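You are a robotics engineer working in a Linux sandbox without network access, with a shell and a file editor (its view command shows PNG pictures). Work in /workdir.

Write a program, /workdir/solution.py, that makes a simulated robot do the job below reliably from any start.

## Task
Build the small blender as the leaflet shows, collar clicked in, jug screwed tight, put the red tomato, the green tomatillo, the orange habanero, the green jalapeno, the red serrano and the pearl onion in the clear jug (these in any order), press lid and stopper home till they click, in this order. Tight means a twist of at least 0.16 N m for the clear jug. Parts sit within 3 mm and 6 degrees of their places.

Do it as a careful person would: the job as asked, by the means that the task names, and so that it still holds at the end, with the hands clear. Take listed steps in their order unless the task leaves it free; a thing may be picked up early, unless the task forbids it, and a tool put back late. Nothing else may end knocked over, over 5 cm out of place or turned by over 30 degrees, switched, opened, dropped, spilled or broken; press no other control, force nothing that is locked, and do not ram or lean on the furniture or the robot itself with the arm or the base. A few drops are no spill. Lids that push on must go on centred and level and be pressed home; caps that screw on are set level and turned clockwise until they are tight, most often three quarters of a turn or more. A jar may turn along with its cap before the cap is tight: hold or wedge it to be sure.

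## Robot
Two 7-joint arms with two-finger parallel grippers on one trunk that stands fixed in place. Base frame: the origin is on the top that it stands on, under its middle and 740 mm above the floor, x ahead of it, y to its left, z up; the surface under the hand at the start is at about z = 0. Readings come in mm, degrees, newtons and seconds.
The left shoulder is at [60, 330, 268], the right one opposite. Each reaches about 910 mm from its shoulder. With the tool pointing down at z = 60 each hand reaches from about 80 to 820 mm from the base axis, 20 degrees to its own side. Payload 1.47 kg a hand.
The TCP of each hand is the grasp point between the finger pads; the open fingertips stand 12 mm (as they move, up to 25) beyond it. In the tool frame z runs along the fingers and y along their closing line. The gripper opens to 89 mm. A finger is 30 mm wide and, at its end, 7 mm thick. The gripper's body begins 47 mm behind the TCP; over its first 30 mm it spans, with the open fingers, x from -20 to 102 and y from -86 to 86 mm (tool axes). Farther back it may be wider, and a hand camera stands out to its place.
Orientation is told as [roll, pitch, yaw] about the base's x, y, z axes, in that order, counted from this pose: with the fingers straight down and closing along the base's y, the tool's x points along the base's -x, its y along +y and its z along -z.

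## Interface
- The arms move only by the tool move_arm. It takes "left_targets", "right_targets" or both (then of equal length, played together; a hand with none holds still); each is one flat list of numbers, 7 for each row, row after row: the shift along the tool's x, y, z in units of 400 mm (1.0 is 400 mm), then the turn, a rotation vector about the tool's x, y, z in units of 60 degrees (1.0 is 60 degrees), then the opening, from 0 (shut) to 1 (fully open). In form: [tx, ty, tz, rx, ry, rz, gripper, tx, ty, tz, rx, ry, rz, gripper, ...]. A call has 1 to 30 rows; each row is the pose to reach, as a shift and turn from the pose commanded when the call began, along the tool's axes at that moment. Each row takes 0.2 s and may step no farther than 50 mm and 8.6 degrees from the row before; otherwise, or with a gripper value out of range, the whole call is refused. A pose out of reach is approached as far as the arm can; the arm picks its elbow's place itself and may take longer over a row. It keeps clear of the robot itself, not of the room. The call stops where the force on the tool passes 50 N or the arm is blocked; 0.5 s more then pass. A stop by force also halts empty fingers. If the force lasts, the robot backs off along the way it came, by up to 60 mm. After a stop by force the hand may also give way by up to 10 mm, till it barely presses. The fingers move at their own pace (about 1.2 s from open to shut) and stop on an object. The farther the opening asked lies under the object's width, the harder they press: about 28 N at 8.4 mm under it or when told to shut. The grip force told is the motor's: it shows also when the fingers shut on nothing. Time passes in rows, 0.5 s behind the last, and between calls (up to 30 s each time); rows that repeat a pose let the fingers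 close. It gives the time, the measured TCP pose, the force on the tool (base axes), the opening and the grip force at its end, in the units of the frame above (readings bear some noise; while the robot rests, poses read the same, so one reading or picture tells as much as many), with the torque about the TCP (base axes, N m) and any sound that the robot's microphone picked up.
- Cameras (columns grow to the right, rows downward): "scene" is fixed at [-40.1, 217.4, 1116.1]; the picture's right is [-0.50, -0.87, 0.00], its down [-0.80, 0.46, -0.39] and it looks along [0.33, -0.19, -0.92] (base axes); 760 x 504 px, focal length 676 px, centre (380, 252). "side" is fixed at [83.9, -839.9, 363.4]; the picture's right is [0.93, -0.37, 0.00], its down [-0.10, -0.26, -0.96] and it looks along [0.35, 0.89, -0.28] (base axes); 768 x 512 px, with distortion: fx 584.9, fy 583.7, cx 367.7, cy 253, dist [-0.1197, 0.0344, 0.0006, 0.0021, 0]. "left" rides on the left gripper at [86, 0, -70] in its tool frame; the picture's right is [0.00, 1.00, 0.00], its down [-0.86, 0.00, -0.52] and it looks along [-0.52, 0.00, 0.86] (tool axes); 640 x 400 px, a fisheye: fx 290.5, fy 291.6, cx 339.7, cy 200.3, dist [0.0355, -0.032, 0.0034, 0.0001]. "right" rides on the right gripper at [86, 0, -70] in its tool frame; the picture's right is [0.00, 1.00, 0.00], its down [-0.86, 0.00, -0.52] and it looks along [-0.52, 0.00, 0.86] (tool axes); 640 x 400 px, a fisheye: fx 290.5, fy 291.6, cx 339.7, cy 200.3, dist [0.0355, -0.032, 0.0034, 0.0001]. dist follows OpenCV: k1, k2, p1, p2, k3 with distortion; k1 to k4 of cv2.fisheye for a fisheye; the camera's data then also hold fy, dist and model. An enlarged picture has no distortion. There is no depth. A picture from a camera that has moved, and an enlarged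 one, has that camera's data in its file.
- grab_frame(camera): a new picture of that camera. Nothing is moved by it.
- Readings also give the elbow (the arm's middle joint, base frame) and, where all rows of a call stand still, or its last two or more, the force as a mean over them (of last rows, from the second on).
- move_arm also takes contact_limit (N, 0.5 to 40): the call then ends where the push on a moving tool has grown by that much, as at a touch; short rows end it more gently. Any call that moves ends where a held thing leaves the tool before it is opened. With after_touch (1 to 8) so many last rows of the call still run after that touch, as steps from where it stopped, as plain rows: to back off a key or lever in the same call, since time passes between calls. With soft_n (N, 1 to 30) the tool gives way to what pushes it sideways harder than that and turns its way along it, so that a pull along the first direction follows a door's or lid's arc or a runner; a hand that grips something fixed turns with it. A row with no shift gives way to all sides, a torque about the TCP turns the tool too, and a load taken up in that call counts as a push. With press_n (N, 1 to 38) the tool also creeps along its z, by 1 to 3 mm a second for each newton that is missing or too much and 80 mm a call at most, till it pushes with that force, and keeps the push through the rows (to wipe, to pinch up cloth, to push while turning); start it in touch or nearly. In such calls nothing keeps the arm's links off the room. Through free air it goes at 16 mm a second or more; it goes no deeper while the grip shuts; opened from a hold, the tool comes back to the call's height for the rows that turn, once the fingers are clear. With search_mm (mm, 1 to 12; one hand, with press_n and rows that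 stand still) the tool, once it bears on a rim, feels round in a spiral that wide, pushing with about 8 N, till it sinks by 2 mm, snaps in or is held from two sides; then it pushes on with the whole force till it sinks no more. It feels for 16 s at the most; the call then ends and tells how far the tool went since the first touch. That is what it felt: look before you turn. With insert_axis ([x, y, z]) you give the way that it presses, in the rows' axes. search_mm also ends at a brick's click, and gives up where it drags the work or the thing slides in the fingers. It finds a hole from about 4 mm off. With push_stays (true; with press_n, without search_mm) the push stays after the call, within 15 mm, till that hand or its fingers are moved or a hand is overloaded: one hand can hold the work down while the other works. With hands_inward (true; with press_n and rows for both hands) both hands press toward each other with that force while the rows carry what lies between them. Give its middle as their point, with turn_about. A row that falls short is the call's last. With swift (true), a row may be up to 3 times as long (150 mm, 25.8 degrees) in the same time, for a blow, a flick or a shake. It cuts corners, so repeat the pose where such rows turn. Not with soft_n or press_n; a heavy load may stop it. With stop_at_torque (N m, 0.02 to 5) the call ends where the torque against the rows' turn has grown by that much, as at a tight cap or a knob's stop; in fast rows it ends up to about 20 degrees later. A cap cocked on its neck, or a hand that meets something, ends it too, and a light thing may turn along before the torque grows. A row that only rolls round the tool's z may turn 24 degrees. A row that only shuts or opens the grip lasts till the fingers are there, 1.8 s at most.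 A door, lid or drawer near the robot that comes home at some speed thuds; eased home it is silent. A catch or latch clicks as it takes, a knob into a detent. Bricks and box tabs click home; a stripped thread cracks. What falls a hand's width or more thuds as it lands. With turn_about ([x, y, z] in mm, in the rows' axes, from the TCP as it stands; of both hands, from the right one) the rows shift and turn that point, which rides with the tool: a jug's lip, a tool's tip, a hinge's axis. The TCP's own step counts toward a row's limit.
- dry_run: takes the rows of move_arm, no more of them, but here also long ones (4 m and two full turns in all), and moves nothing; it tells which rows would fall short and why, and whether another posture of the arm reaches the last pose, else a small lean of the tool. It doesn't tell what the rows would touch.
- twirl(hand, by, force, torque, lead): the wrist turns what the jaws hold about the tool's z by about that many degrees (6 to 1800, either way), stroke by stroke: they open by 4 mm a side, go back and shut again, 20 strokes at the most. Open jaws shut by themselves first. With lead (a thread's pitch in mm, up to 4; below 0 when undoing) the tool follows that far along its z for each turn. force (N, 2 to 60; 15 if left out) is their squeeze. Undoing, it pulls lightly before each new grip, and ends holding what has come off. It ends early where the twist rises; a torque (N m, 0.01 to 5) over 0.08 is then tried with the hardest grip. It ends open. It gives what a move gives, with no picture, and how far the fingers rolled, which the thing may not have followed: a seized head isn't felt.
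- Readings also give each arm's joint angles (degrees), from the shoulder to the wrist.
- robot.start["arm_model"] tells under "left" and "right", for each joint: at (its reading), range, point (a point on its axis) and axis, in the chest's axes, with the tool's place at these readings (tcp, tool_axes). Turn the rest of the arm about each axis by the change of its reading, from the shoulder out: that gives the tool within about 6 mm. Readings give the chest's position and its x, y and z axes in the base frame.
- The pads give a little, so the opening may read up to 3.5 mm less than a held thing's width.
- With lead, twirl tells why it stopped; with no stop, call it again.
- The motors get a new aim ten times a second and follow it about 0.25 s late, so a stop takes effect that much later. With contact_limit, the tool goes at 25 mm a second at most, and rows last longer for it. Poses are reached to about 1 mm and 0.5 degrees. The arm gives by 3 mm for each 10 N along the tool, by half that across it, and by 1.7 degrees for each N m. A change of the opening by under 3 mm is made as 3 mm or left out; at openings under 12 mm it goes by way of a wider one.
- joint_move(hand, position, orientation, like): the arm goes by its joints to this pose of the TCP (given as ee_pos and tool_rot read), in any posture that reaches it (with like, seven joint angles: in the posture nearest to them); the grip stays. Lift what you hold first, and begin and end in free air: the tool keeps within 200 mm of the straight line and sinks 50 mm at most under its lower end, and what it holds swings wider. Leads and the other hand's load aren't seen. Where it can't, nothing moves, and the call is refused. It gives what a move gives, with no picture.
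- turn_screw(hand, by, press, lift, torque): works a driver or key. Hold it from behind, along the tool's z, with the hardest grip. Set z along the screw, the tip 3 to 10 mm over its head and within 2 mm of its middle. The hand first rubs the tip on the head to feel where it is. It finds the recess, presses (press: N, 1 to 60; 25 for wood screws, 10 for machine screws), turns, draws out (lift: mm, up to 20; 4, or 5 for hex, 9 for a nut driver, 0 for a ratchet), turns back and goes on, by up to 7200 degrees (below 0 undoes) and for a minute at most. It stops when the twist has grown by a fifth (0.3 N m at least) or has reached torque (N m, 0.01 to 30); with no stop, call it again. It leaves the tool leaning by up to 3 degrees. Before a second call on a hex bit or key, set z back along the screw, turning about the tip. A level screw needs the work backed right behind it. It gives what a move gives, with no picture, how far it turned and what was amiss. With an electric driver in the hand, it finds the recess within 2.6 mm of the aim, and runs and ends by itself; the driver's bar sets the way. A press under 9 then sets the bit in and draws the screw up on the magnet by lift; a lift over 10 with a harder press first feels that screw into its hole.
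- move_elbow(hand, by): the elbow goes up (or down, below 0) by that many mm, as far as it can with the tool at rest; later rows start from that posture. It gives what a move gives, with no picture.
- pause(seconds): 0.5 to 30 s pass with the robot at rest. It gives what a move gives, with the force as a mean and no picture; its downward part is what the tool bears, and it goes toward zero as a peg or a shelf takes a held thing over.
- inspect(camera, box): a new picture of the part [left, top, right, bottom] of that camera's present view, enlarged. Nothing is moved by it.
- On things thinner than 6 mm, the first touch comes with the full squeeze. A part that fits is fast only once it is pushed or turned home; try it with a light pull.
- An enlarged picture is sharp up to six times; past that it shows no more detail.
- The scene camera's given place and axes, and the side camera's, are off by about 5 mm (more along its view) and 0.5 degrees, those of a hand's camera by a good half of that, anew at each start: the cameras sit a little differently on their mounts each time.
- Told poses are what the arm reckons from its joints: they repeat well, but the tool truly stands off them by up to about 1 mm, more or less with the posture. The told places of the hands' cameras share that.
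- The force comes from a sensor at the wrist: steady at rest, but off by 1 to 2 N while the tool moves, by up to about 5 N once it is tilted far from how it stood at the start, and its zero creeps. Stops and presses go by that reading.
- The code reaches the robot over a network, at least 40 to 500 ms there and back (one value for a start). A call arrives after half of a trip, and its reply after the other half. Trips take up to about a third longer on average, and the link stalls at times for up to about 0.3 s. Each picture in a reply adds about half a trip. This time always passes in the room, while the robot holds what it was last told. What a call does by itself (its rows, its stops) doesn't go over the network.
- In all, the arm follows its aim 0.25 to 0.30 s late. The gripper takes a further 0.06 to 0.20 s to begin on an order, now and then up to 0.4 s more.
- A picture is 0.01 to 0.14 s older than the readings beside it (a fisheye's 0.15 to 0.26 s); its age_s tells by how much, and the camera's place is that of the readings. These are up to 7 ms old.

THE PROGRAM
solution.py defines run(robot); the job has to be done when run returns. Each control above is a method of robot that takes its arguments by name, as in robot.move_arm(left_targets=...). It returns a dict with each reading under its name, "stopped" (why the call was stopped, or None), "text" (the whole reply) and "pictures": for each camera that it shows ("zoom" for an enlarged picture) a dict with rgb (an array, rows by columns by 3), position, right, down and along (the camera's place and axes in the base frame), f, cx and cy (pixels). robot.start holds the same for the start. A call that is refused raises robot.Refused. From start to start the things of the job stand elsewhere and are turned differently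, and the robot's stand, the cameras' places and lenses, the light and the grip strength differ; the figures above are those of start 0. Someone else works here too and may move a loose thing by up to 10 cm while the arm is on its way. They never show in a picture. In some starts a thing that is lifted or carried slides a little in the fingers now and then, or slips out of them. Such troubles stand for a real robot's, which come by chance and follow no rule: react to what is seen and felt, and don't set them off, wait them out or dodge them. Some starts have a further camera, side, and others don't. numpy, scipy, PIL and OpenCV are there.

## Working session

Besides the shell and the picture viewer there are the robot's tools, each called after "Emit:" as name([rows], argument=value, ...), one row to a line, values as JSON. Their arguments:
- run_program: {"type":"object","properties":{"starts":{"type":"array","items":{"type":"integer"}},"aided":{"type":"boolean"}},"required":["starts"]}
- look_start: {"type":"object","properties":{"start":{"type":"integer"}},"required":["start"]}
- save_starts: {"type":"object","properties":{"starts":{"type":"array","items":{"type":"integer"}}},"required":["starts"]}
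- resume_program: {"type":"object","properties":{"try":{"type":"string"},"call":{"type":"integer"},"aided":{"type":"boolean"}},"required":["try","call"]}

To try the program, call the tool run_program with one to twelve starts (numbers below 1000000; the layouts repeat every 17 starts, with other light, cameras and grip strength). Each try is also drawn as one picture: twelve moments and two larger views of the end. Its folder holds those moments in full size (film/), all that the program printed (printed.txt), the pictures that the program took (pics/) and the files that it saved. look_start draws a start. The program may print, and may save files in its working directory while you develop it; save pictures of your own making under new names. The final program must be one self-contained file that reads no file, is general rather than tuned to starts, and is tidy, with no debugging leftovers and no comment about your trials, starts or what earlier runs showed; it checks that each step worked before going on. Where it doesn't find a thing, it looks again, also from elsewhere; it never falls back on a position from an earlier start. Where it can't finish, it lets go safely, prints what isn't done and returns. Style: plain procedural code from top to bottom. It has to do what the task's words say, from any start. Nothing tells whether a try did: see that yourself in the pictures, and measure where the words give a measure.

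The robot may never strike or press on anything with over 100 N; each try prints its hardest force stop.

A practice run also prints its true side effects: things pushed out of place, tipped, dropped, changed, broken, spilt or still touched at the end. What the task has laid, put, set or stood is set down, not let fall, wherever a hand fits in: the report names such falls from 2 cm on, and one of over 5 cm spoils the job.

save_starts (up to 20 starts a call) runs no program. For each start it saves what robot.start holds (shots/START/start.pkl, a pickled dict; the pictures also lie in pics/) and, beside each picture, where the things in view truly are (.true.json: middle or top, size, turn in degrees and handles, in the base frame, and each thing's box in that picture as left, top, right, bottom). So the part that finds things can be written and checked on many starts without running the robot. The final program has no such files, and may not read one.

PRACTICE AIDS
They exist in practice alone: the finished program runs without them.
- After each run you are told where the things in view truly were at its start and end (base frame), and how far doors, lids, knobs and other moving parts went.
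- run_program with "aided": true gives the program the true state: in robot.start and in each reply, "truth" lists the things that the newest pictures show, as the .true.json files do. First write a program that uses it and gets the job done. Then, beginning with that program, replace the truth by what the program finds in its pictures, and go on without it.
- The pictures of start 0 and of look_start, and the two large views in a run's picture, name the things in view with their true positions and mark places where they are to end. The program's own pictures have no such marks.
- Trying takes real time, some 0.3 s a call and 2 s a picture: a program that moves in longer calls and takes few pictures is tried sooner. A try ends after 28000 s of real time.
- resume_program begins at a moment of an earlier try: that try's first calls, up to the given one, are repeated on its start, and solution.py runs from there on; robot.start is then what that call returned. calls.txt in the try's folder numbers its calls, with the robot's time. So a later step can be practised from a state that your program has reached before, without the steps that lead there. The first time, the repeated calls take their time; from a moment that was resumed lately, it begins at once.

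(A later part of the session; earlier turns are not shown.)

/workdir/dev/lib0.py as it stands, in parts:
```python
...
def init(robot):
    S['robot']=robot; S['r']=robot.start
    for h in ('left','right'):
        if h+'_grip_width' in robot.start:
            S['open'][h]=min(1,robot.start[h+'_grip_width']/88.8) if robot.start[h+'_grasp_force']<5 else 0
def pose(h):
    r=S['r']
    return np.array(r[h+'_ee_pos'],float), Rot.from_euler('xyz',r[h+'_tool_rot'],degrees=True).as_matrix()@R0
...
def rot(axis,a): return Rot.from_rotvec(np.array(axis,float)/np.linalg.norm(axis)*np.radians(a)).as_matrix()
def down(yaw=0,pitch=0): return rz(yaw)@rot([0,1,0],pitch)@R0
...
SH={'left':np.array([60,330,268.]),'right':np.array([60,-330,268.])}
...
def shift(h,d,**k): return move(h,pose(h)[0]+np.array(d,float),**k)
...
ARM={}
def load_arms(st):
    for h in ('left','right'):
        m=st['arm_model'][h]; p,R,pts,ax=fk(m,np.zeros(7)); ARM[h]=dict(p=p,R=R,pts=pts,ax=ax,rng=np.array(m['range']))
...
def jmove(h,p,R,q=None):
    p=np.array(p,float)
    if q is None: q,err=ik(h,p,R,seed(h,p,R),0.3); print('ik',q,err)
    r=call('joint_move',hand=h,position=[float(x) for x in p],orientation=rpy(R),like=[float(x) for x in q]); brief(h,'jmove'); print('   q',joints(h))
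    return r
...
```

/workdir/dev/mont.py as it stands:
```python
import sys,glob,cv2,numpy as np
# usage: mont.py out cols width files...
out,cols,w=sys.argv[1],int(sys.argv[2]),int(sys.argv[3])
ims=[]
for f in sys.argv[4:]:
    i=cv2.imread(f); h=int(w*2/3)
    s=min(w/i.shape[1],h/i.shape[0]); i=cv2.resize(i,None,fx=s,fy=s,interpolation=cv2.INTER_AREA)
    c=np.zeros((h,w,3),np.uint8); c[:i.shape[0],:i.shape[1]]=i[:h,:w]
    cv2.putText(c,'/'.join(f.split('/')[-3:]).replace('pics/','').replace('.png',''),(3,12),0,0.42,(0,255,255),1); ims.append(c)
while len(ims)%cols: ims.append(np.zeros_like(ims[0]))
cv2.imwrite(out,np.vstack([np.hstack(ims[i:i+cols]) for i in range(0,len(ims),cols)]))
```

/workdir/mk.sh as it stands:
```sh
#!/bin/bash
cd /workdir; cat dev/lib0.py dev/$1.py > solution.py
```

```bash
cd /workdir && python3 - <<'E'
import json,glob,numpy as np
for s in range(17):
    T={t['name']:t for f in glob.glob(f'shots/{s}/pics/*.true.json') for t in json.load(open(f))['things']}
    if s==0: print(T['mini jug'], T['blender leaflet'], T['yellow prep board'])
    print(s,' '.join(f"{n.split()[-1][:7]}({T[n]['centre'][0]:.0f},{T[n]['centre'][1]:.0f}|{T[n]['yaw']:.0f})" for n in T if 'centre' in T[n] and n.split()[-1] in('unit','collar','rotor','gasket','jug','lid','stopper','leaflet','tomato','tomatillo','habanero','jalapeno','serrano','onion')))
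E
python3 dev/mont.py my/all_scene.png 4 480 $(for s in 0 1 2 3 4 5 6 7 8 9 10 11; do echo shots/$s/pics/000_scene.png; done); ls shots/0/pics
```

```text
{'name': 'mini jug', 'top': [382.0, 487.0, 50.0], 'size': [68.0, 68.0], 'yaw': 42.0} {'name': 'blender leaflet', 'centre': [620.0, 102.0, 133.0], 'size': [420.0, 193.0, 265.0], 'yaw': -88.0, 'tilt': 0, 'foot_top_z': [0.0, 265.0], 'box': [93, 186, 386, 390]} {'name': 'yellow prep board', 'centre': [370.0, 345.0, 10.0], 'size': [290.0, 260.0, 19.0], 'yaw': -90.0, 'tilt': 0, 'foot_top_z': [0.0, 19.0], 'box': [283, 0, 521, 180]}
0 unit(314,85|-72) rotor(447,267|71) gasket(288,330|-90) collar(202,312|176) jug(427,469|42) tomato(246,-355|-123) tomatil(314,-333|-123) habaner(224,-289|-123) jalapen(199,-213|-64) serrano(267,-190|-83) onion(292,-267|-162) lid(409,-266|17) stopper(350,-148|18) leaflet(620,102|-88)
1 unit(402,-176|10) rotor(468,58|179) gasket(295,72|-89) collar(203,32|-56) jug(456,194|-78) tomato(264,-424|103) tomatil(232,-488|103) habaner(326,-455|103) jalapen(399,-491|161) serrano(368,-555|142) onion(295,-519|63) lid(214,-603|-117) stopper(339,-644|-117) leaflet(630,-158|-90)
2 unit(319,-125|-70) rotor(382,153|-86) gasket(224,132|-90) collar(417,61|84) jug(230,275|90) tomato(204,-608|-146) tomatil(275,-615|-146) habaner(210,-538|-146) jalapen(217,-458|-88) serrano(289,-464|-107) onion(281,-545|174) lid(389,-590|-6) stopper(382,-459|-6) leaflet(566,-129|-91)
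3 unit(318,-246|13) rotor(378,-38|-88) gasket(294,31|-88) collar(476,-44|-79) jug(330,157|159) tomato(248,-745|-95) tomatil(299,-694|-95) habaner(199,-696|-95) jalapen(140,-641|-36) serrano(189,-589|-55) onion(248,-646|-134) lid(350,-590|45) stopper(244,-513|46)
4 unit(324,84|-179) rotor(437,295|-40) gasket(288,330|-90) collar(318,247|-109) jug(431,444|2) tomato(476,-370|-17) tomatil(437,-309|-17) habaner(418,-408|-17) jalapen(351,-452|41) serrano(311,-393|22) onion(379,-349|-57) lid(347,-236|123) stopper(248,-324|123) leaflet(628,102|-91)
5 unit(304,-250|-42) rotor(273,5|-134) gasket(238,80|-90) collar(405,126|-93) jug(330,233|-174) tomato(370,-463|123) tomatil(362,-535|123) habaner(439,-471|123) jalapen(519,-479|-178) serrano(512,-550|162) onion(431,-541|83) lid(385,-649|-97) stopper(516,-644|-97)
6 unit(389,-196|-80) rotor(326,60|-49) gasket(288,145|-93) collar(460,57|-27) jug(389,247|145) tomato(517,-432|36) tomatil(445,-428|36) habaner(513,-502|36) jalapen(509,-582|94) serrano(437,-579|75) onion(442,-498|-4) lid(333,-457|176) stopper(344,-588|176) leaflet(629,-124|-89)
7 unit(361,-157|-131) rotor(430,58|115) gasket(288,130|-90) collar(211,105|91) jug(395,293|77) tomato(312,-646|-127) tomatil(383,-630|-127) habaner(297,-578|-128) jalapen(278,-500|-69) serrano(348,-483|-88) onion(366,-562|-167) lid(482,-571|13) stopper(435,-448|13)
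8 unit(328,-173|-68) rotor(203,158|20) gasket(230,78|-89) collar(232,1|-89) jug(430,152|176) tomato(269,-441|106) tomatil(240,-507|106) habaner(332,-469|106) jalapen(406,-500|164) serrano(379,-566|145) onion(304,-534|66) lid(228,-622|-114) stopper(355,-657|-114)
9 unit(302,-227|-120) rotor(401,39|-14) gasket(273,50|-88) collar(275,-27|-88) jug(352,157|-1) tomato(426,-612|0) tomatil(371,-565|0) habaner(382,-665|0) jalapen(331,-727|58) serrano(275,-683|39) onion(327,-620|-40) lid(263,-522|140) stopper(195,-635|140) leaflet(605,-240|-91)
10 unit(400,-191|171) rotor(419,71|109) gasket(275,120|-88) collar(278,43|-88) jug(436,217|-82) tomato(304,-624|-143) tomatil(376,-627|-143) habaner(307,-554|-143) jalapen(310,-474|-84) serrano(381,-476|-104) onion(378,-557|177) lid(488,-596|-3) stopper(474,-465|-3) leaflet(614,-122|-89)
11 unit(408,-264|-68) rotor(334,159|-43) gasket(282,48|-97) collar(451,-57|40) jug(524,160|-20) tomato(217,-727|-112) tomatil(280,-692|-112) habaner(184,-665|-112) jalapen(145,-595|-54) serrano(207,-560|-73) onion(246,-631|-152) lid(360,-609|28) stopper(282,-503|28)
12 unit(399,74|-54) rotor(248,439|28) gasket(274,331|-87) collar(236,241|31) jug(510,398|15) tomato(445,-402|-36) tomatil(427,-332|-36) habaner(377,-419|-36) jalapen(299,-440|22) serrano(281,-371|3) onion(359,-351|-76) lid(366,-234|104) stopper(244,-285|104) leaflet(624,63|-89)
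13 unit(325,36|104) rotor(478,192|-121) gasket(288,280|-90) collar(309,410|-37) jug(477,414|129) tomato(172,-241|151) tomatil(198,-308|151) habaner(237,-216|151) jalapen(311,-186|-151) serrano(338,-252|-170) onion(263,-281|111) lid(272,-398|-69) stopper(386,-332|-69) leaflet(625,30|-90)
14 unit(413,60|-78) rotor(366,248|-94) gasket(289,325|-94) collar(208,241|-144) jug(476,392|-66) tomato(355,-380|-75) tomatil(385,-315|-75) habaner(292,-351|-75) jalapen(218,-318|-17) serrano(247,-253|-36) onion(321,-287|-115) lid(399,-200|65) stopper(273,-163|65)
15 unit(387,184|-179) rotor(242,513|164) gasket(288,430|-90) collar(253,343|9) jug(411,392|-92) tomato(153,-132|-168) tomatil(217,-165|-168) habaner(185,-70|-168) jalapen(221,2|-109) serrano(286,-30|-129) onion(248,-102|152) lid(332,-184|-28) stopper(374,-59|-28) leaflet(617,205|-89)
16 unit(290,-217|-160) rotor(454,-45|-24) gasket(288,30|-90) collar(204,12|177) jug(438,185|8) tomato(203,-438|115) tomatil(185,-508|115) habaner(271,-456|115) jalapen(348,-476|173) serrano(331,-546|154) onion(253,-524|75) lid(190,-624|-105) stopper(321,-639|-105) leaflet(620,-259|-88)
000_left.json
000_left.png
000_left.true.json
000_right.json
000_right.png
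000_right.true.json
000_scene.json
000_scene.png
000_scene.true.json
000_side.json
000_side.png
000_side.true.json
```

View /workdir/my/all_scene.png

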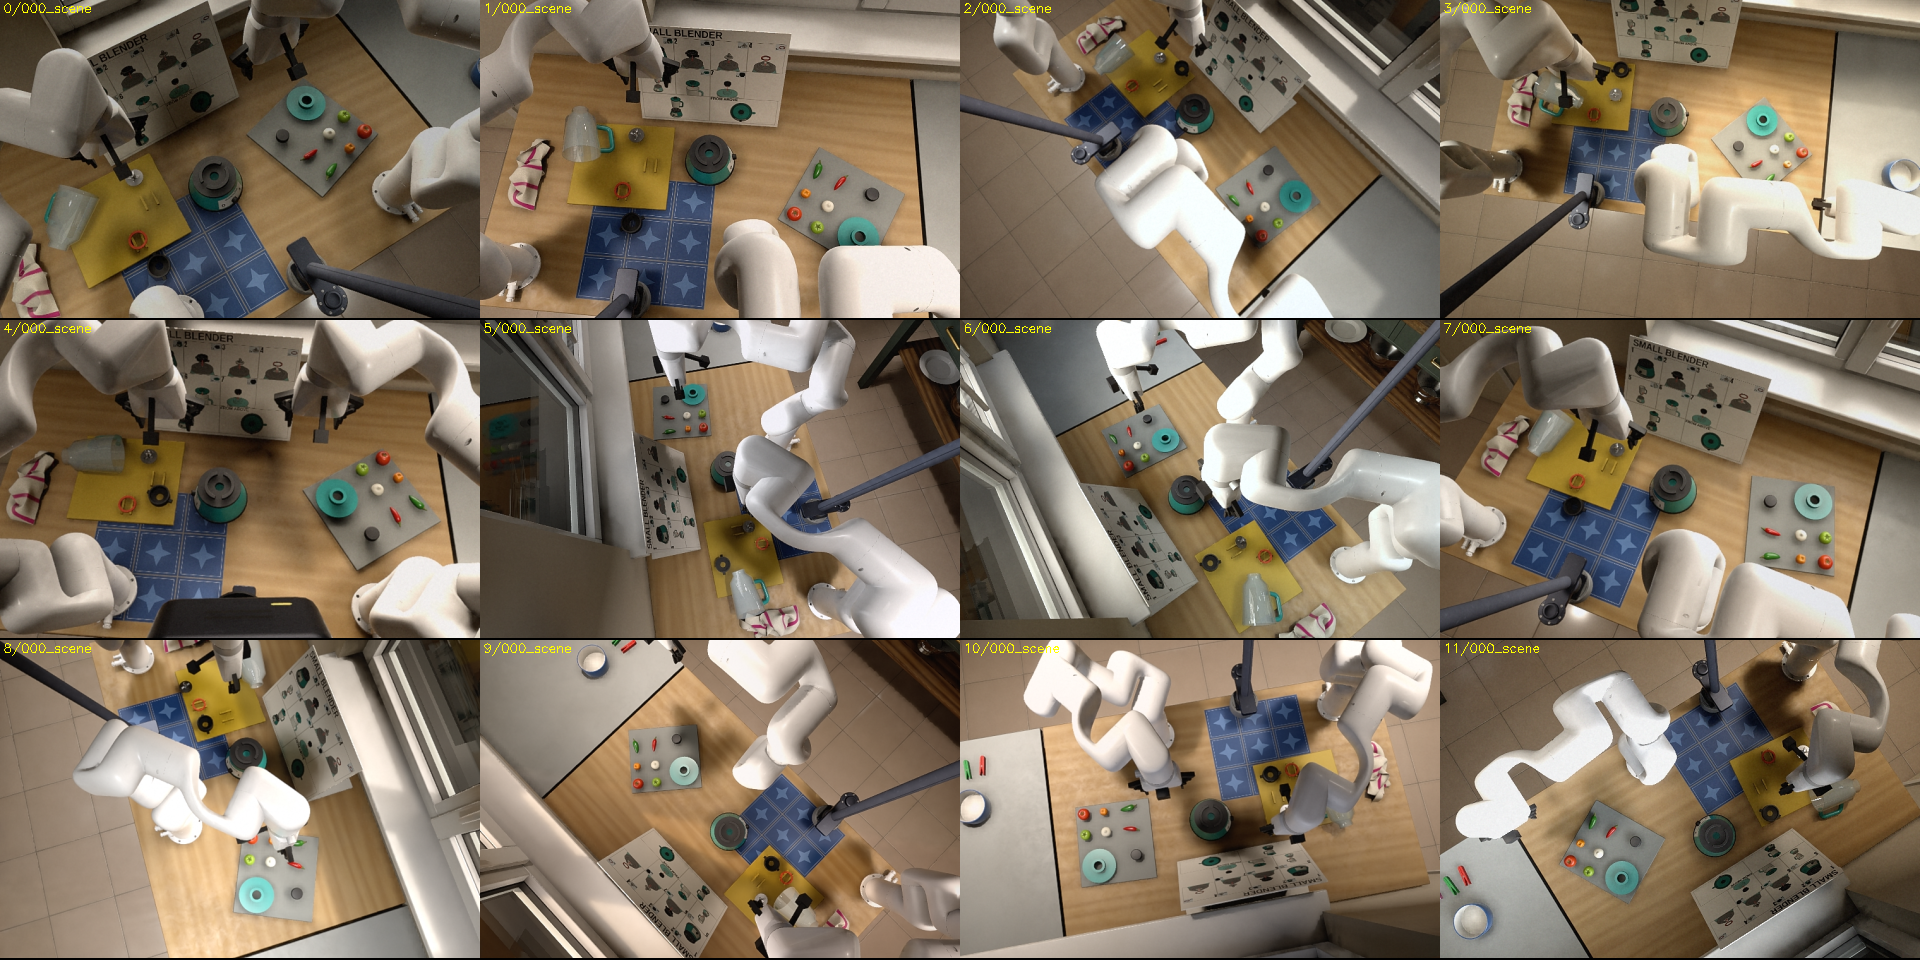

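```bash
cd /workdir && cat > dev/e24.py <<'E'
def run(robot):
    init(robot); load_arms(robot.start); h='left'
    shift(h,[0,0,60]); shift('right',[0,0,30])
    for s in (0,60,-60,90,-90,130,-130):
        P=SH[h]*[1,1,0]
        try: jmove(h,P+[260,0,200],down(180+s))
        except robot.Refused as e: print('refused',e); continue
        p0,Q=pose(h)
        out=[]
        for lean in (0,10,20):
          for r in (200,170,140,110):
            R=rot([0,1,0],lean)@Q
            rows=[]
            for p in (P+[r,0,150],P+[r,0,35]):
                rows+=list(Q.T@(p-p0)/400)+list(Rot.from_matrix(Q.T@R).as_rotvec(degrees=True)/60)+[0.6]
            t=robot.dry_run(left_targets=[float(x) for x in rows])
            k=t.get('left hand would fall short')
            print('  s',s,'lean',lean,'r',r,(R[:,2]).round(2),str(k)[:230] if k else 'ok')
E
./mk.sh e24
```

```text
(no output)
```

Emit:
run_program(starts=[1])

```text
start 1: the program ran to its end; ended at 52 s after 93 calls; force stops 0; side effects: none; picture: runs/031_start1/film.png
truly, at the start (base frame, mm): teal motor unit middle [402.0, -176.0, 52.0], turned 10.0 degrees; steel rotor middle [468.0, 58.0, 27.0], turned 179.0 degrees; red gasket middle [295.0, 72.0, 18.0], turned -89.0 degrees; black jug collar middle [203.0, 32.0, 10.0], turned -56.0 degrees; clear jug middle [456.0, 194.0, 44.0], turned -78.0 degrees; red tomato middle [264.0, -424.0, 26.0], turned 103.0 degrees; mini jug top [494.0, 225.0, 50.0], turned -78.0 degrees; green tomatillo middle [232.0, -488.0, 23.0], turned 103.0 degrees; orange habanero middle [326.0, -455.0, 23.0], turned 103.0 degrees; green jalapeno middle [399.0, -491.0, 16.0], turned 161.0 degrees; red serrano middle [368.0, -555.0, 14.0], turned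 142.0 degrees; pearl onion middle [295.0, -519.0, 24.0], turned 63.0 degrees; teal jug lid middle [214.0, -603.0, 22.0], turned -117.0 degrees; black lid stopper middle [339.0, -644.0, 20.0], turned -117.0 degrees; blender leaflet middle [630.0, -158.0, 133.0], turned -90.0 degrees; yellow prep board middle [376.0, 88.0, 10.0], turned -89.0 degrees
truly, at the end (base frame, mm): teal motor unit middle [402.0, -176.0, 52.0], turned 10.0 degrees; steel rotor middle [468.0, 58.0, 27.0], turned 179.0 degrees; red gasket middle [295.0, 72.0, 18.0], turned -89.0 degrees; black jug collar middle [203.0, 32.0, 10.0], turned -56.0 degrees; clear jug middle [456.0, 194.0, 44.0], turned -78.0 degrees; red tomato middle [264.0, -424.0, 26.0], turned 103.0 degrees; mini jug top [494.0, 225.0, 50.0], turned -78.0 degrees; green tomatillo middle [232.0, -488.0, 23.0], turned 103.0 degrees; orange habanero middle [326.0, -455.0, 23.0], turned 103.0 degrees; green jalapeno middle [399.0, -491.0, 16.0], turned 161.0 degrees; red serrano middle [368.0, -555.0, 14.0], turned 142.0 degrees; pearl onion middle [295.0, -519.0, 24.0], turned 63.0 degrees; teal jug lid middle [214.0, -603.0, 22.0], turned -117.0 degrees; black lid stopper middle [339.0, -644.0, 20.0], turned -117.0 degrees; striped tortilla cloth middle [330.0, 358.0, 18.0], its own corners [[436.0, 322.0, 4.0], [384.0, 402.0, 7.0], [282.0, 331.0, 8.0], [367.0, 354.0, 22.0]], 19% lying open; yellow prep board middle [376.0, 88.0, 10.0], turned -89.0 degrees
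0. -1.] ok
  s 130 lean 0 r 170 [-0.  0. -1.] row 2 (row 2: joint 4, 7 at its end (1 is at the shoulder); short by 10.0 mm and 0.0 degrees; another posture of the arm reaches the last pose)
  s 130 lean 0 r 140 [-0.  0. -1.] row 2 (row 2: joint 4, 7 at its end (1 is at the shoulder); short by 71.0 mm and 0.0 degrees; another posture of the arm reaches the last pose)
  s 130 lean 0 r 110 [-0.  0. -1.] row 1, 2 (row 1: the arm would meet the robot's body; short by 9.0 mm and 0.0 degrees; no clear posture reaches the last pose from here)
  s 130 lean 10 r 200 [-0.17  0.   -0.98] ok
  s 130 lean 10 r 170 [-0.17  0.   -0.98] ok
  s 130 lean 10 r 140 [-0.17  0.   -0.98] ok
  s 130 lean 10 r 110 [-0.17  0.   -0.98] row 1, 2 (row 1: the arm would meet the robot's body; short by 9.0 mm and 1.0 degrees; no clear posture reaches the last pose from here)
  s 130 lean 20 r 200 [-0.34  0.   -0.94] ok
  s 130 lean 20 r 170 [-0.34  0.   -0.94] ok
  s 130 lean 20 r 140 [-0.34  0.   -0.94] ok
  s 130 lean 20 r 110 [-0.34  0.   -0.94] row 1, 2 (row 1: the arm would meet the robot's body; short by 9.0 mm and 1.0 degrees; no clear posture reaches the last pose from here)
ik [   6.01  -42.75   -5.41  157.2    -4.04   65.47 -126.29] 0.0019607761670689798
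jmove t=48.9 left p=[319.9, 330.3, 199.8] r=[-0.1, 0.2, 50.2] F=[0.3, 0.2, 0.0] T=[-0.04, 0.05, -0.01] w=88.8 g=0.0 stop=
   q [   7.4  -42.8   -6.9  157.2   -4.9   65.6 -125.4]
  s -130 lean 0 r 200 [-0. -0. -1.] ok
  s -130 lean 0 r 170 [-0. -0. -1.] ok
  s -130 lean 0 r 140 [-0. -0. -1.] row 2 (row 2: joint 2, 4 at its end (1 is at the shoulder); short by 64.0 mm and 0.0 degrees; another posture of the arm reaches the last pose)
  s -130 lean 0 r 110 [-0. -0. -1.] row 1, 2 (row 1: the arm would meet the robot's body; short by 17.0 mm and 0.0 degrees; no clear posture reaches the last pose from here)
  s -130 lean 10 r 200 [-0.17 -0.   -0.98] ok
  s -130 lean 10 r 170 [-0.17 -0.   -0.98] ok
  s -130 lean 10 r 140 [-0.17 -0.   -0.98] ok
  s -130 lean 10 r 110 [-0.17 -0.   -0.98] row 1, 2 (row 1: the arm would meet the robot's body; short by 11.0 mm and 1.0 degrees; no clear posture reaches the last pose from here)
  s -130 lean 20 r 200 [-0.34 -0.   -0.94] ok
  s -130 lean 20 r 170 [-0.34 -0.   -0.94] ok
  s -130 lean 20 r 140 [-0.34 -0.   -0.94] ok
  s -130 lean 20 r 110 [-0.34 -0.   -0.94] row 1, 2 (row 1: the arm would meet the robot's body; short by 11.0 mm and 1.0 degrees; no clear posture reaches the last pose from here)
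```

```bash
cd /workdir && grep -v '^ik\|^jmove\|^   q' runs/031_start1/printed.txt | grep -v ' r 110' | grep -v ' ok$' | cut -c1-200; grep -c ' ok$' runs/031_start1/printed.txt; cat dev/k4.py | head -60
```

```text
  s 0 lean 0 r 170 [ 0. -0. -1.] row 2 (row 2: joint 2, 4 at its end (1 is at the shoulder); short by 11.0 mm and 0.0 degrees; another posture of the arm reaches the last pose)
  s 0 lean 0 r 140 [ 0. -0. -1.] row 2 (row 2: joint 2, 4 at its end (1 is at the shoulder); short by 64.0 mm and 0.0 degrees; another posture of the arm reaches the last pose)
  s 60 lean 0 r 170 [ 0. -0. -1.] row 2 (row 2: joint 2, 4 at its end (1 is at the shoulder); short by 12.0 mm and 0.0 degrees; another posture of the arm reaches the last pose)
  s 60 lean 0 r 140 [ 0. -0. -1.] row 2 (row 2: joint 2, 4 at its end (1 is at the shoulder); short by 64.0 mm and 0.0 degrees; no clear posture reaches the last pose from here; it does with the tool 
  s -60 lean 0 r 140 [-0. -0. -1.] row 2 (row 2: joint 2, 4 at its end (1 is at the shoulder); short by 64.0 mm and 0.0 degrees; no clear posture reaches the last pose from here; it does with the tool
  s 90 lean 0 r 170 [ 0.  0. -1.] row 2 (row 2: joint 2, 4 at its end (1 is at the shoulder); short by 11.0 mm and 0.0 degrees; another posture of the arm reaches the last pose)
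  s 90 lean 0 r 140 [ 0.  0. -1.] row 1, 2 (row 1: the arm would meet the robot's body; short by 11.0 mm and 0.0 degrees; no clear posture reaches the last pose from here; it does with the tool turned
  s 90 lean 10 r 140 [-0.17  0.   -0.98] row 2 (row 2: the arm would meet the robot's body; short by 72.0 mm and 0.0 degrees; no clear posture reaches the last pose from here; it does with the tool tu
  s 90 lean 20 r 140 [-0.34  0.   -0.94] row 2 (row 2: the arm would meet the robot's body; short by 41.0 mm and 0.0 degrees; no clear posture reaches the last pose from here; it does with the tool tu
  s -90 lean 0 r 140 [ 0. -0. -1.] row 1, 2 (row 1: the arm would meet the robot's body; short by 11.0 mm and 0.0 degrees; no clear posture reaches the last pose from here; it does with the tool turne
  s -90 lean 10 r 140 [-0.17 -0.   -0.98] row 2 (row 2: the arm would meet the robot's body; short by 71.0 mm and 0.0 degrees; no clear posture reaches the last pose from here; it does with the tool t
  s -90 lean 20 r 140 [-0.34 -0.   -0.94] row 2 (row 2: the arm would meet the robot's body; short by 40.0 mm and 0.0 degrees; no clear posture reaches the last pose from here; it does with the tool t
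  s 130 lean 0 r 170 [-0.  0. -1.] row 2 (row 2: joint 4, 7 at its end (1 is at the shoulder); short by 10.0 mm and 0.0 degrees; another posture of the arm reaches the last pose)
  s 130 lean 0 r 140 [-0.  0. -1.] row 2 (row 2: joint 4, 7 at its end (1 is at the shoulder); short by 71.0 mm and 0.0 degrees; another posture of the arm reaches the last pose)
  s -130 lean 0 r 140 [-0. -0. -1.] row 2 (row 2: joint 2, 4 at its end (1 is at the shoulder); short by 64.0 mm and 0.0 degrees; another posture of the arm reaches the last pose)
49
import sys; sys.path.insert(0,'/workdir/dev')
from lib0 import *
N=['teal motor unit','black jug collar','steel rotor','red gasket','clear jug']
V=['red tomato','green tomatillo','orange habanero','green jalapeno','red serrano','pearl onion','teal jug lid','black lid stopper']
for s in range(17):
    T=truth0(s)
    d=lambda n,h:(int(np.linalg.norm((np.array(T[n]['centre'])-SH[h])[:2])) if n in T else -1)
    print(s,'L/R',[(d(n,'left'),d(n,'right')) for n in N],'veg',[d(n,'right') for n in V],'side' in start_of(s)['pictures'], [(T[n]['centre'][2],T[n]['tilt']) for n in N[1:3] if n in T])
```

```bash
cd /workdir && for d in runs/0{04,05,06,07,08,09,10,11,12,13,14,15,16,17,18,19,20,21,22,23,24,25,26}_start1; do echo $d $(ls $d/pics 2>/dev/null | grep png | tr '\n' ' ' | sed 's/.png//g'); done; cat dev/e17.py dev/e18.py dev/e19.py
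```

```text
runs/004_start1 000_left 000_right 000_scene 000_side 002_zoom 005_zoom 007_zoom 011_zoom 016_zoom 020_zoom 021_zoom 026_zoom 032_zoom
runs/005_start1 047_zoom 052_zoom 055_zoom 056_zoom 062_zoom 066_zoom 071_zoom 073_zoom
runs/006_start1 021_zoom 023_zoom 035_zoom
runs/007_start1
runs/008_start1
runs/009_start1
runs/010_start1 022_zoom 060_zoom 062_zoom 065_zoom 067_zoom
runs/011_start1 067_zoom 071_zoom 073_zoom 077_zoom 081_zoom 083_zoom 086_zoom
runs/012_start1 088_zoom 112_zoom
runs/013_start1 063_zoom 066_zoom 067_zoom 086_zoom 088_zoom 089_zoom
runs/014_start1 065_zoom 074_zoom 083_zoom 092_zoom 098_zoom 100_zoom 104_zoom
runs/015_start1 130_zoom 136_zoom 139_zoom
runs/016_start1 129_zoom 135_zoom 138_zoom
runs/017_start1 071_zoom 072_zoom 085_zoom 086_zoom 089_zoom 090_zoom 099_zoom 101_zoom 106_zoom
runs/018_start1 070_zoom 071_zoom 076_zoom 078_zoom 082_zoom 085_zoom
runs/019_start1 107_zoom 110_zoom 111_zoom 121_zoom 123_zoom 126_zoom
runs/020_start1 129_scene
runs/021_start1 130_scene 134_left 135_side 138_left 139_zoom 141_left 142_zoom 145_left 148_left 149_side
runs/022_start1 157_zoom 158_left 160_zoom
runs/023_start1 174_zoom 177_zoom
runs/024_start1 169_zoom 174_zoom
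runs/025_start1 181_zoom
runs/026_start1 183_right
def run(robot):
    init(robot); h='left'; side=start_of(1)['pictures']['side']
    M=np.array([401.6,-173,103])
    p,Q=pose(h); S['jin']=Q.T@rz(-47); S['open'][h]=0
    c=p.copy(); s=0
    for k in range(8):
        p,Q=pose(h); rows=[]
        for i in range(12):
            s+=1; r=0.5+s/12*0.6; a=s*np.pi/6
            d=np.r_[c[:2]+r*np.array([np.cos(a),np.sin(a)])-p[:2],0]
            rows+=list(Q.T@d/400)+[0,0,0,0]
        call('move_arm',left_targets=[float(x) for x in rows],press_n=2,insert_axis=[float(x) for x in Q.T@[0,0,-1]]); jrep(h,f'sp{r:.1f}')
        if pose(h)[0][2]<c[2]-3: break
    zoom('side',side,M+[0,0,25],55); tr('red gasket')
    for f in (2,4):
        Q=pose(h)[1]; still(h,6,press_n=f,insert_axis=[float(x) for x in Q.T@[0,0,-1]]); jrep(h,f'press{f}'); tr('red gasket')
    zoom('side',side,M+[0,0,25],55)
def run(robot):
    init(robot); h='left'; side=start_of(1)['pictures']['side']
    M=np.array([401.6,-173,103])
    p,Q=pose(h); S['jin']=Q.T@rz(-47); S['open'][h]=0
    shift(h,[0,0,3],hold=1)
    settle(h,[357.6,-151.9,260],Q); jrep(h,'above')
    shift(h,[0,0,-14],step=1,contact_limit=2); jrep(h,'touch'); tr('red gasket','black jug collar')
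    zoom('side',side,M+[0,0,15],45)
    for f in (2,4,7):
        Q=pose(h)[1]; still(h,6,press_n=f,insert_axis=[float(x) for x in Q.T@[0,0,-1]]); jrep(h,f'press{f}'); tr('red gasket')
    zoom('side',side,M+[0,0,15],45)
def run(robot):
    init(robot); h='left'; side=start_of(1)['pictures']['side']
    M=np.array([401.6,-173,112])
    p,Q=pose(h); S['jin']=Q.T@rz(-47); S['open'][h]=0
    for i in range(4):
        orbit(h,M,-15,step=3,hold=2,press_n=2,soft_n=2); jrep(h,f'turn{i}'); tr('red gasket','teal motor unit'); print('   tq',axtq(h,M))
    grip(h,30); jrep(h,'open'); still(h,5); jrep(h,'open'); zoom('side',side,M+[0,0,60],100)
    shift(h,pose(h)[1]@[0,0,-70]); jrep(h,'away')
```

```bash
cd /workdir && python3 dev/mont.py my/m1.png 4 480 runs/004_start1/pics/{005,007,011,016,020}_zoom.png runs/010_start1/pics/{060,062}_zoom.png runs/018_start1/pics/{076,078}_zoom.png runs/021_start1/pics/148_left.png runs/022_start1/pics/158_left.png runs/022_start1/pics/157_zoom.png
```

```text
(no output)
```

View /workdir/my/m1.png

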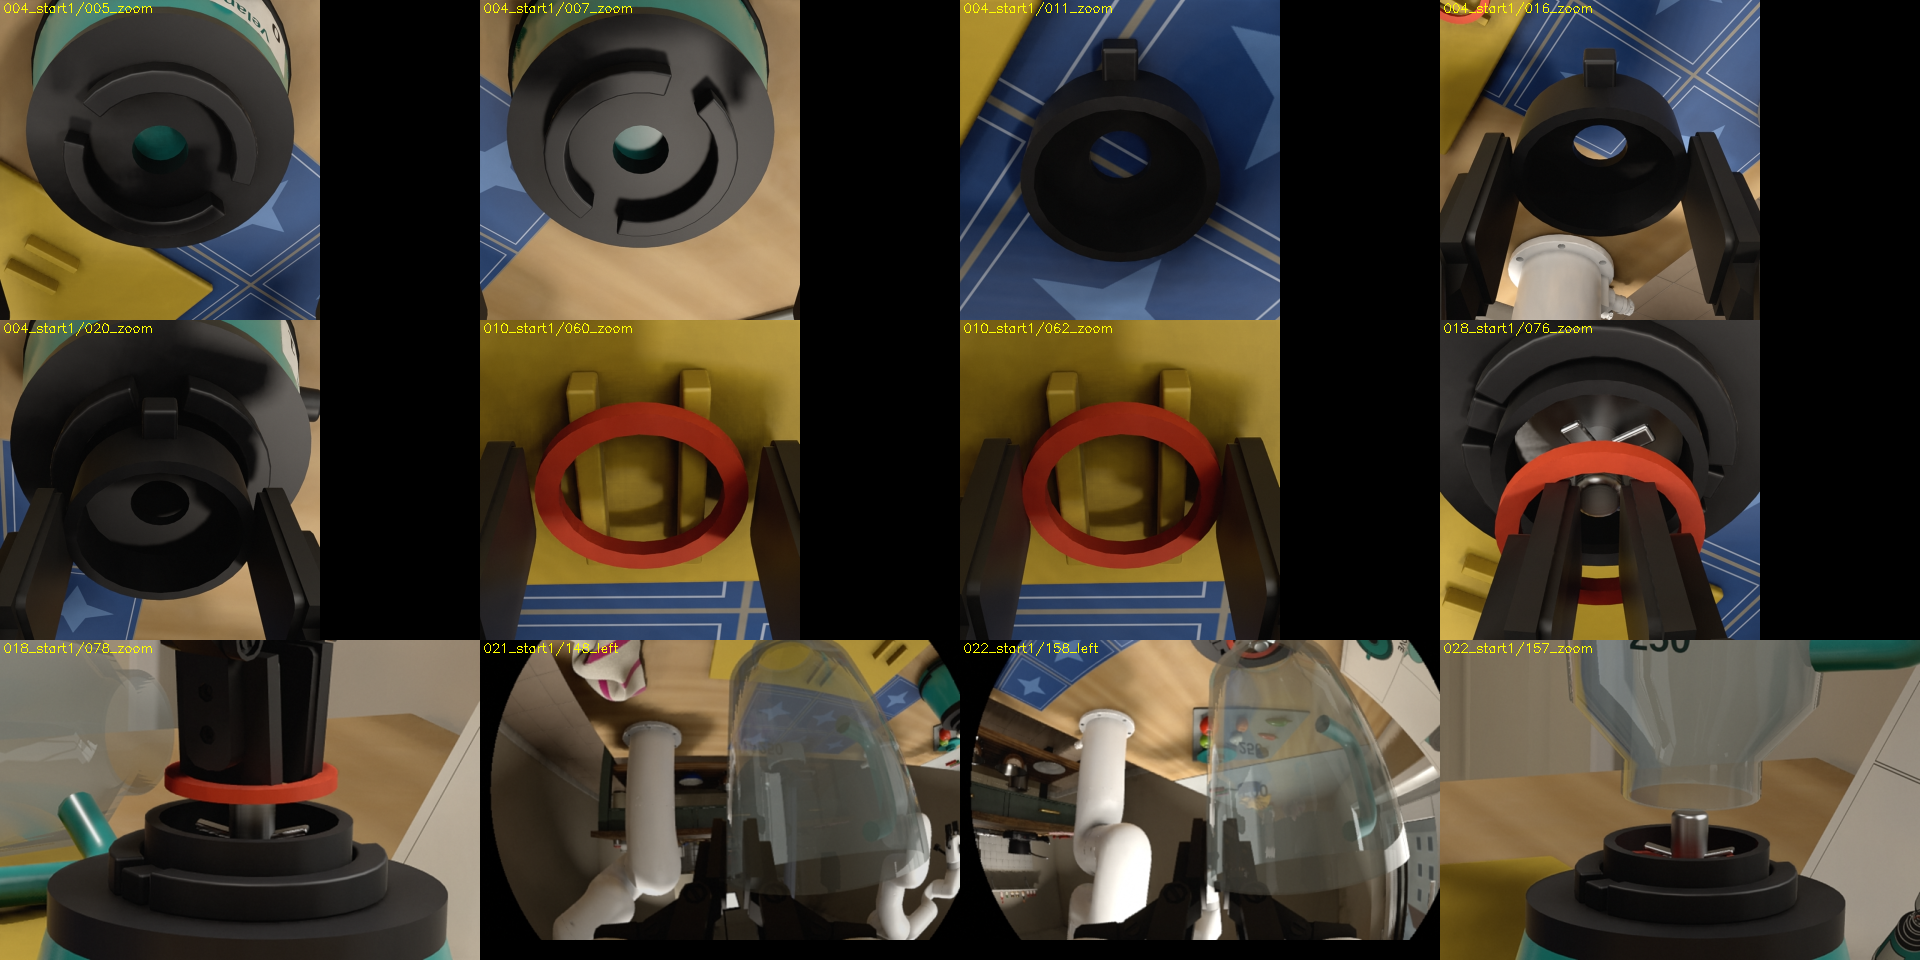

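```bash
cd /workdir && python3 - <<'E'
import pickle,numpy as np
s=pickle.load(open('shots/1/start.pkl','rb'))
print([k for k in s])
m=s['arm_model']['left']
for k,v in m.items(): print(k,v)
import sys; sys.path.insert(0,'dev')
from lib0 import *
load_arms(s)
print(ARM['left']['pts'],ARM['left']['ax'],ARM['left']['p'])
print(ARM['right']['pts'],ARM['right']['ax'],ARM['right']['p'])
c=s['pictures']['left']; print({k:v for k,v in c.items() if k!='rgb'})
E
```

```text
['stopped', 'text', 'time_s', 'left_ee_pos', 'left_tool_rot', 'left_contact_force', 'left_ft_torque', 'left_grip_width', 'left_grasp_force', 'left_joint angles', 'left_elbow', 'right_ee_pos', 'right_tool_rot', 'right_contact_force', 'right_ft_torque', 'right_grip_width', 'right_grasp_force', 'right_joint angles', 'right_elbow', 'chest position', 'chest axes', 'pictures', 'arm_model']
at [25.98, 17.45, 16.03, 81.33, -4.78, 81.91, -137.95]
range [[-175.0, 175.0], [-116.0, 118.0], [-175.0, 175.0], [-3.0, 181.0], [-175.0, 175.0], [-95.0, 178.0], [-175.0, 175.0]]
point [[60.0, 330.0, 0.0], [60.0, 330.0, 0.0], [139.0, 291.5, 279.5], [175.9, 257.4, 264.4], [440.4, 28.1, 292.5], [440.4, 28.1, 292.5], [496.8, -22.7, 195.5]]
axis [[0.0, 0.0, -1.0], [0.4381, 0.8989, 0.0], [-0.2696, 0.1314, -0.954], [0.6578, 0.7486, -0.0828], [-0.7359, 0.6622, 0.1412], [0.6689, 0.7433, -0.0003], [0.0006, -0.0001, 1.0]]
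slides [False, False, False, False, False, False, False]
tcp [496.7, -22.7, 45.7]
tool_axes [[-1.0, -0.0012, 0.0006], [-0.0012, 1.0, 0.0001], [-0.0006, 0.0001, -1.0]]
[[  60.    330.    268.  ]
 [  60.    330.    268.  ]
 [  60.02  330.    560.99]
 [ 112.49  330.    561.01]
 [  35.    330.01  903.54]
 [  35.    330.01  903.54]
 [ -40.94  330.   1000.51]] [[ 0.  0. -1.]
 [ 0.  1.  0.]
 [-0.  0. -1.]
 [-0.  1. -0.]
 [-0. -0. -1.]
 [-0.  1.  0.]
 [-0.  0. -1.]] [ -40.93  330.01 1150.31]
[[  60.   -330.    268.  ]
 [  60.   -330.    268.  ]
 [  60.04 -329.95  561.04]
 [ 112.54 -329.97  561.01]
 [  35.08 -329.96  903.5 ]
 [  35.08 -329.96  903.5 ]
 [ -40.88 -329.96 1000.49]] [[ 0.  0.  1.]
 [ 0.  1.  0.]
 [ 0. -0.  1.]
 [ 0.  1. -0.]
 [ 0. -0.  1.]
 [ 0.  1.  0.]
 [ 0. -0.  1.]] [ -40.91 -329.93 1150.29]
{'position': array([411.2, -23.7, 383.9]), 'right': array([-0.,  1.,  0.]), 'down': array([0.86, 0.  , 0.52]), 'along': array([ 0.52,  0.  , -0.86]), 'f': 290.5, 'cx': 339.7, 'cy': 200.3, 'fy': 291.6, 'dist': array([ 0.04, -0.03,  0.  ,  0.  ]), 'model': 'fisheye', 'age_s': 0.174}
```

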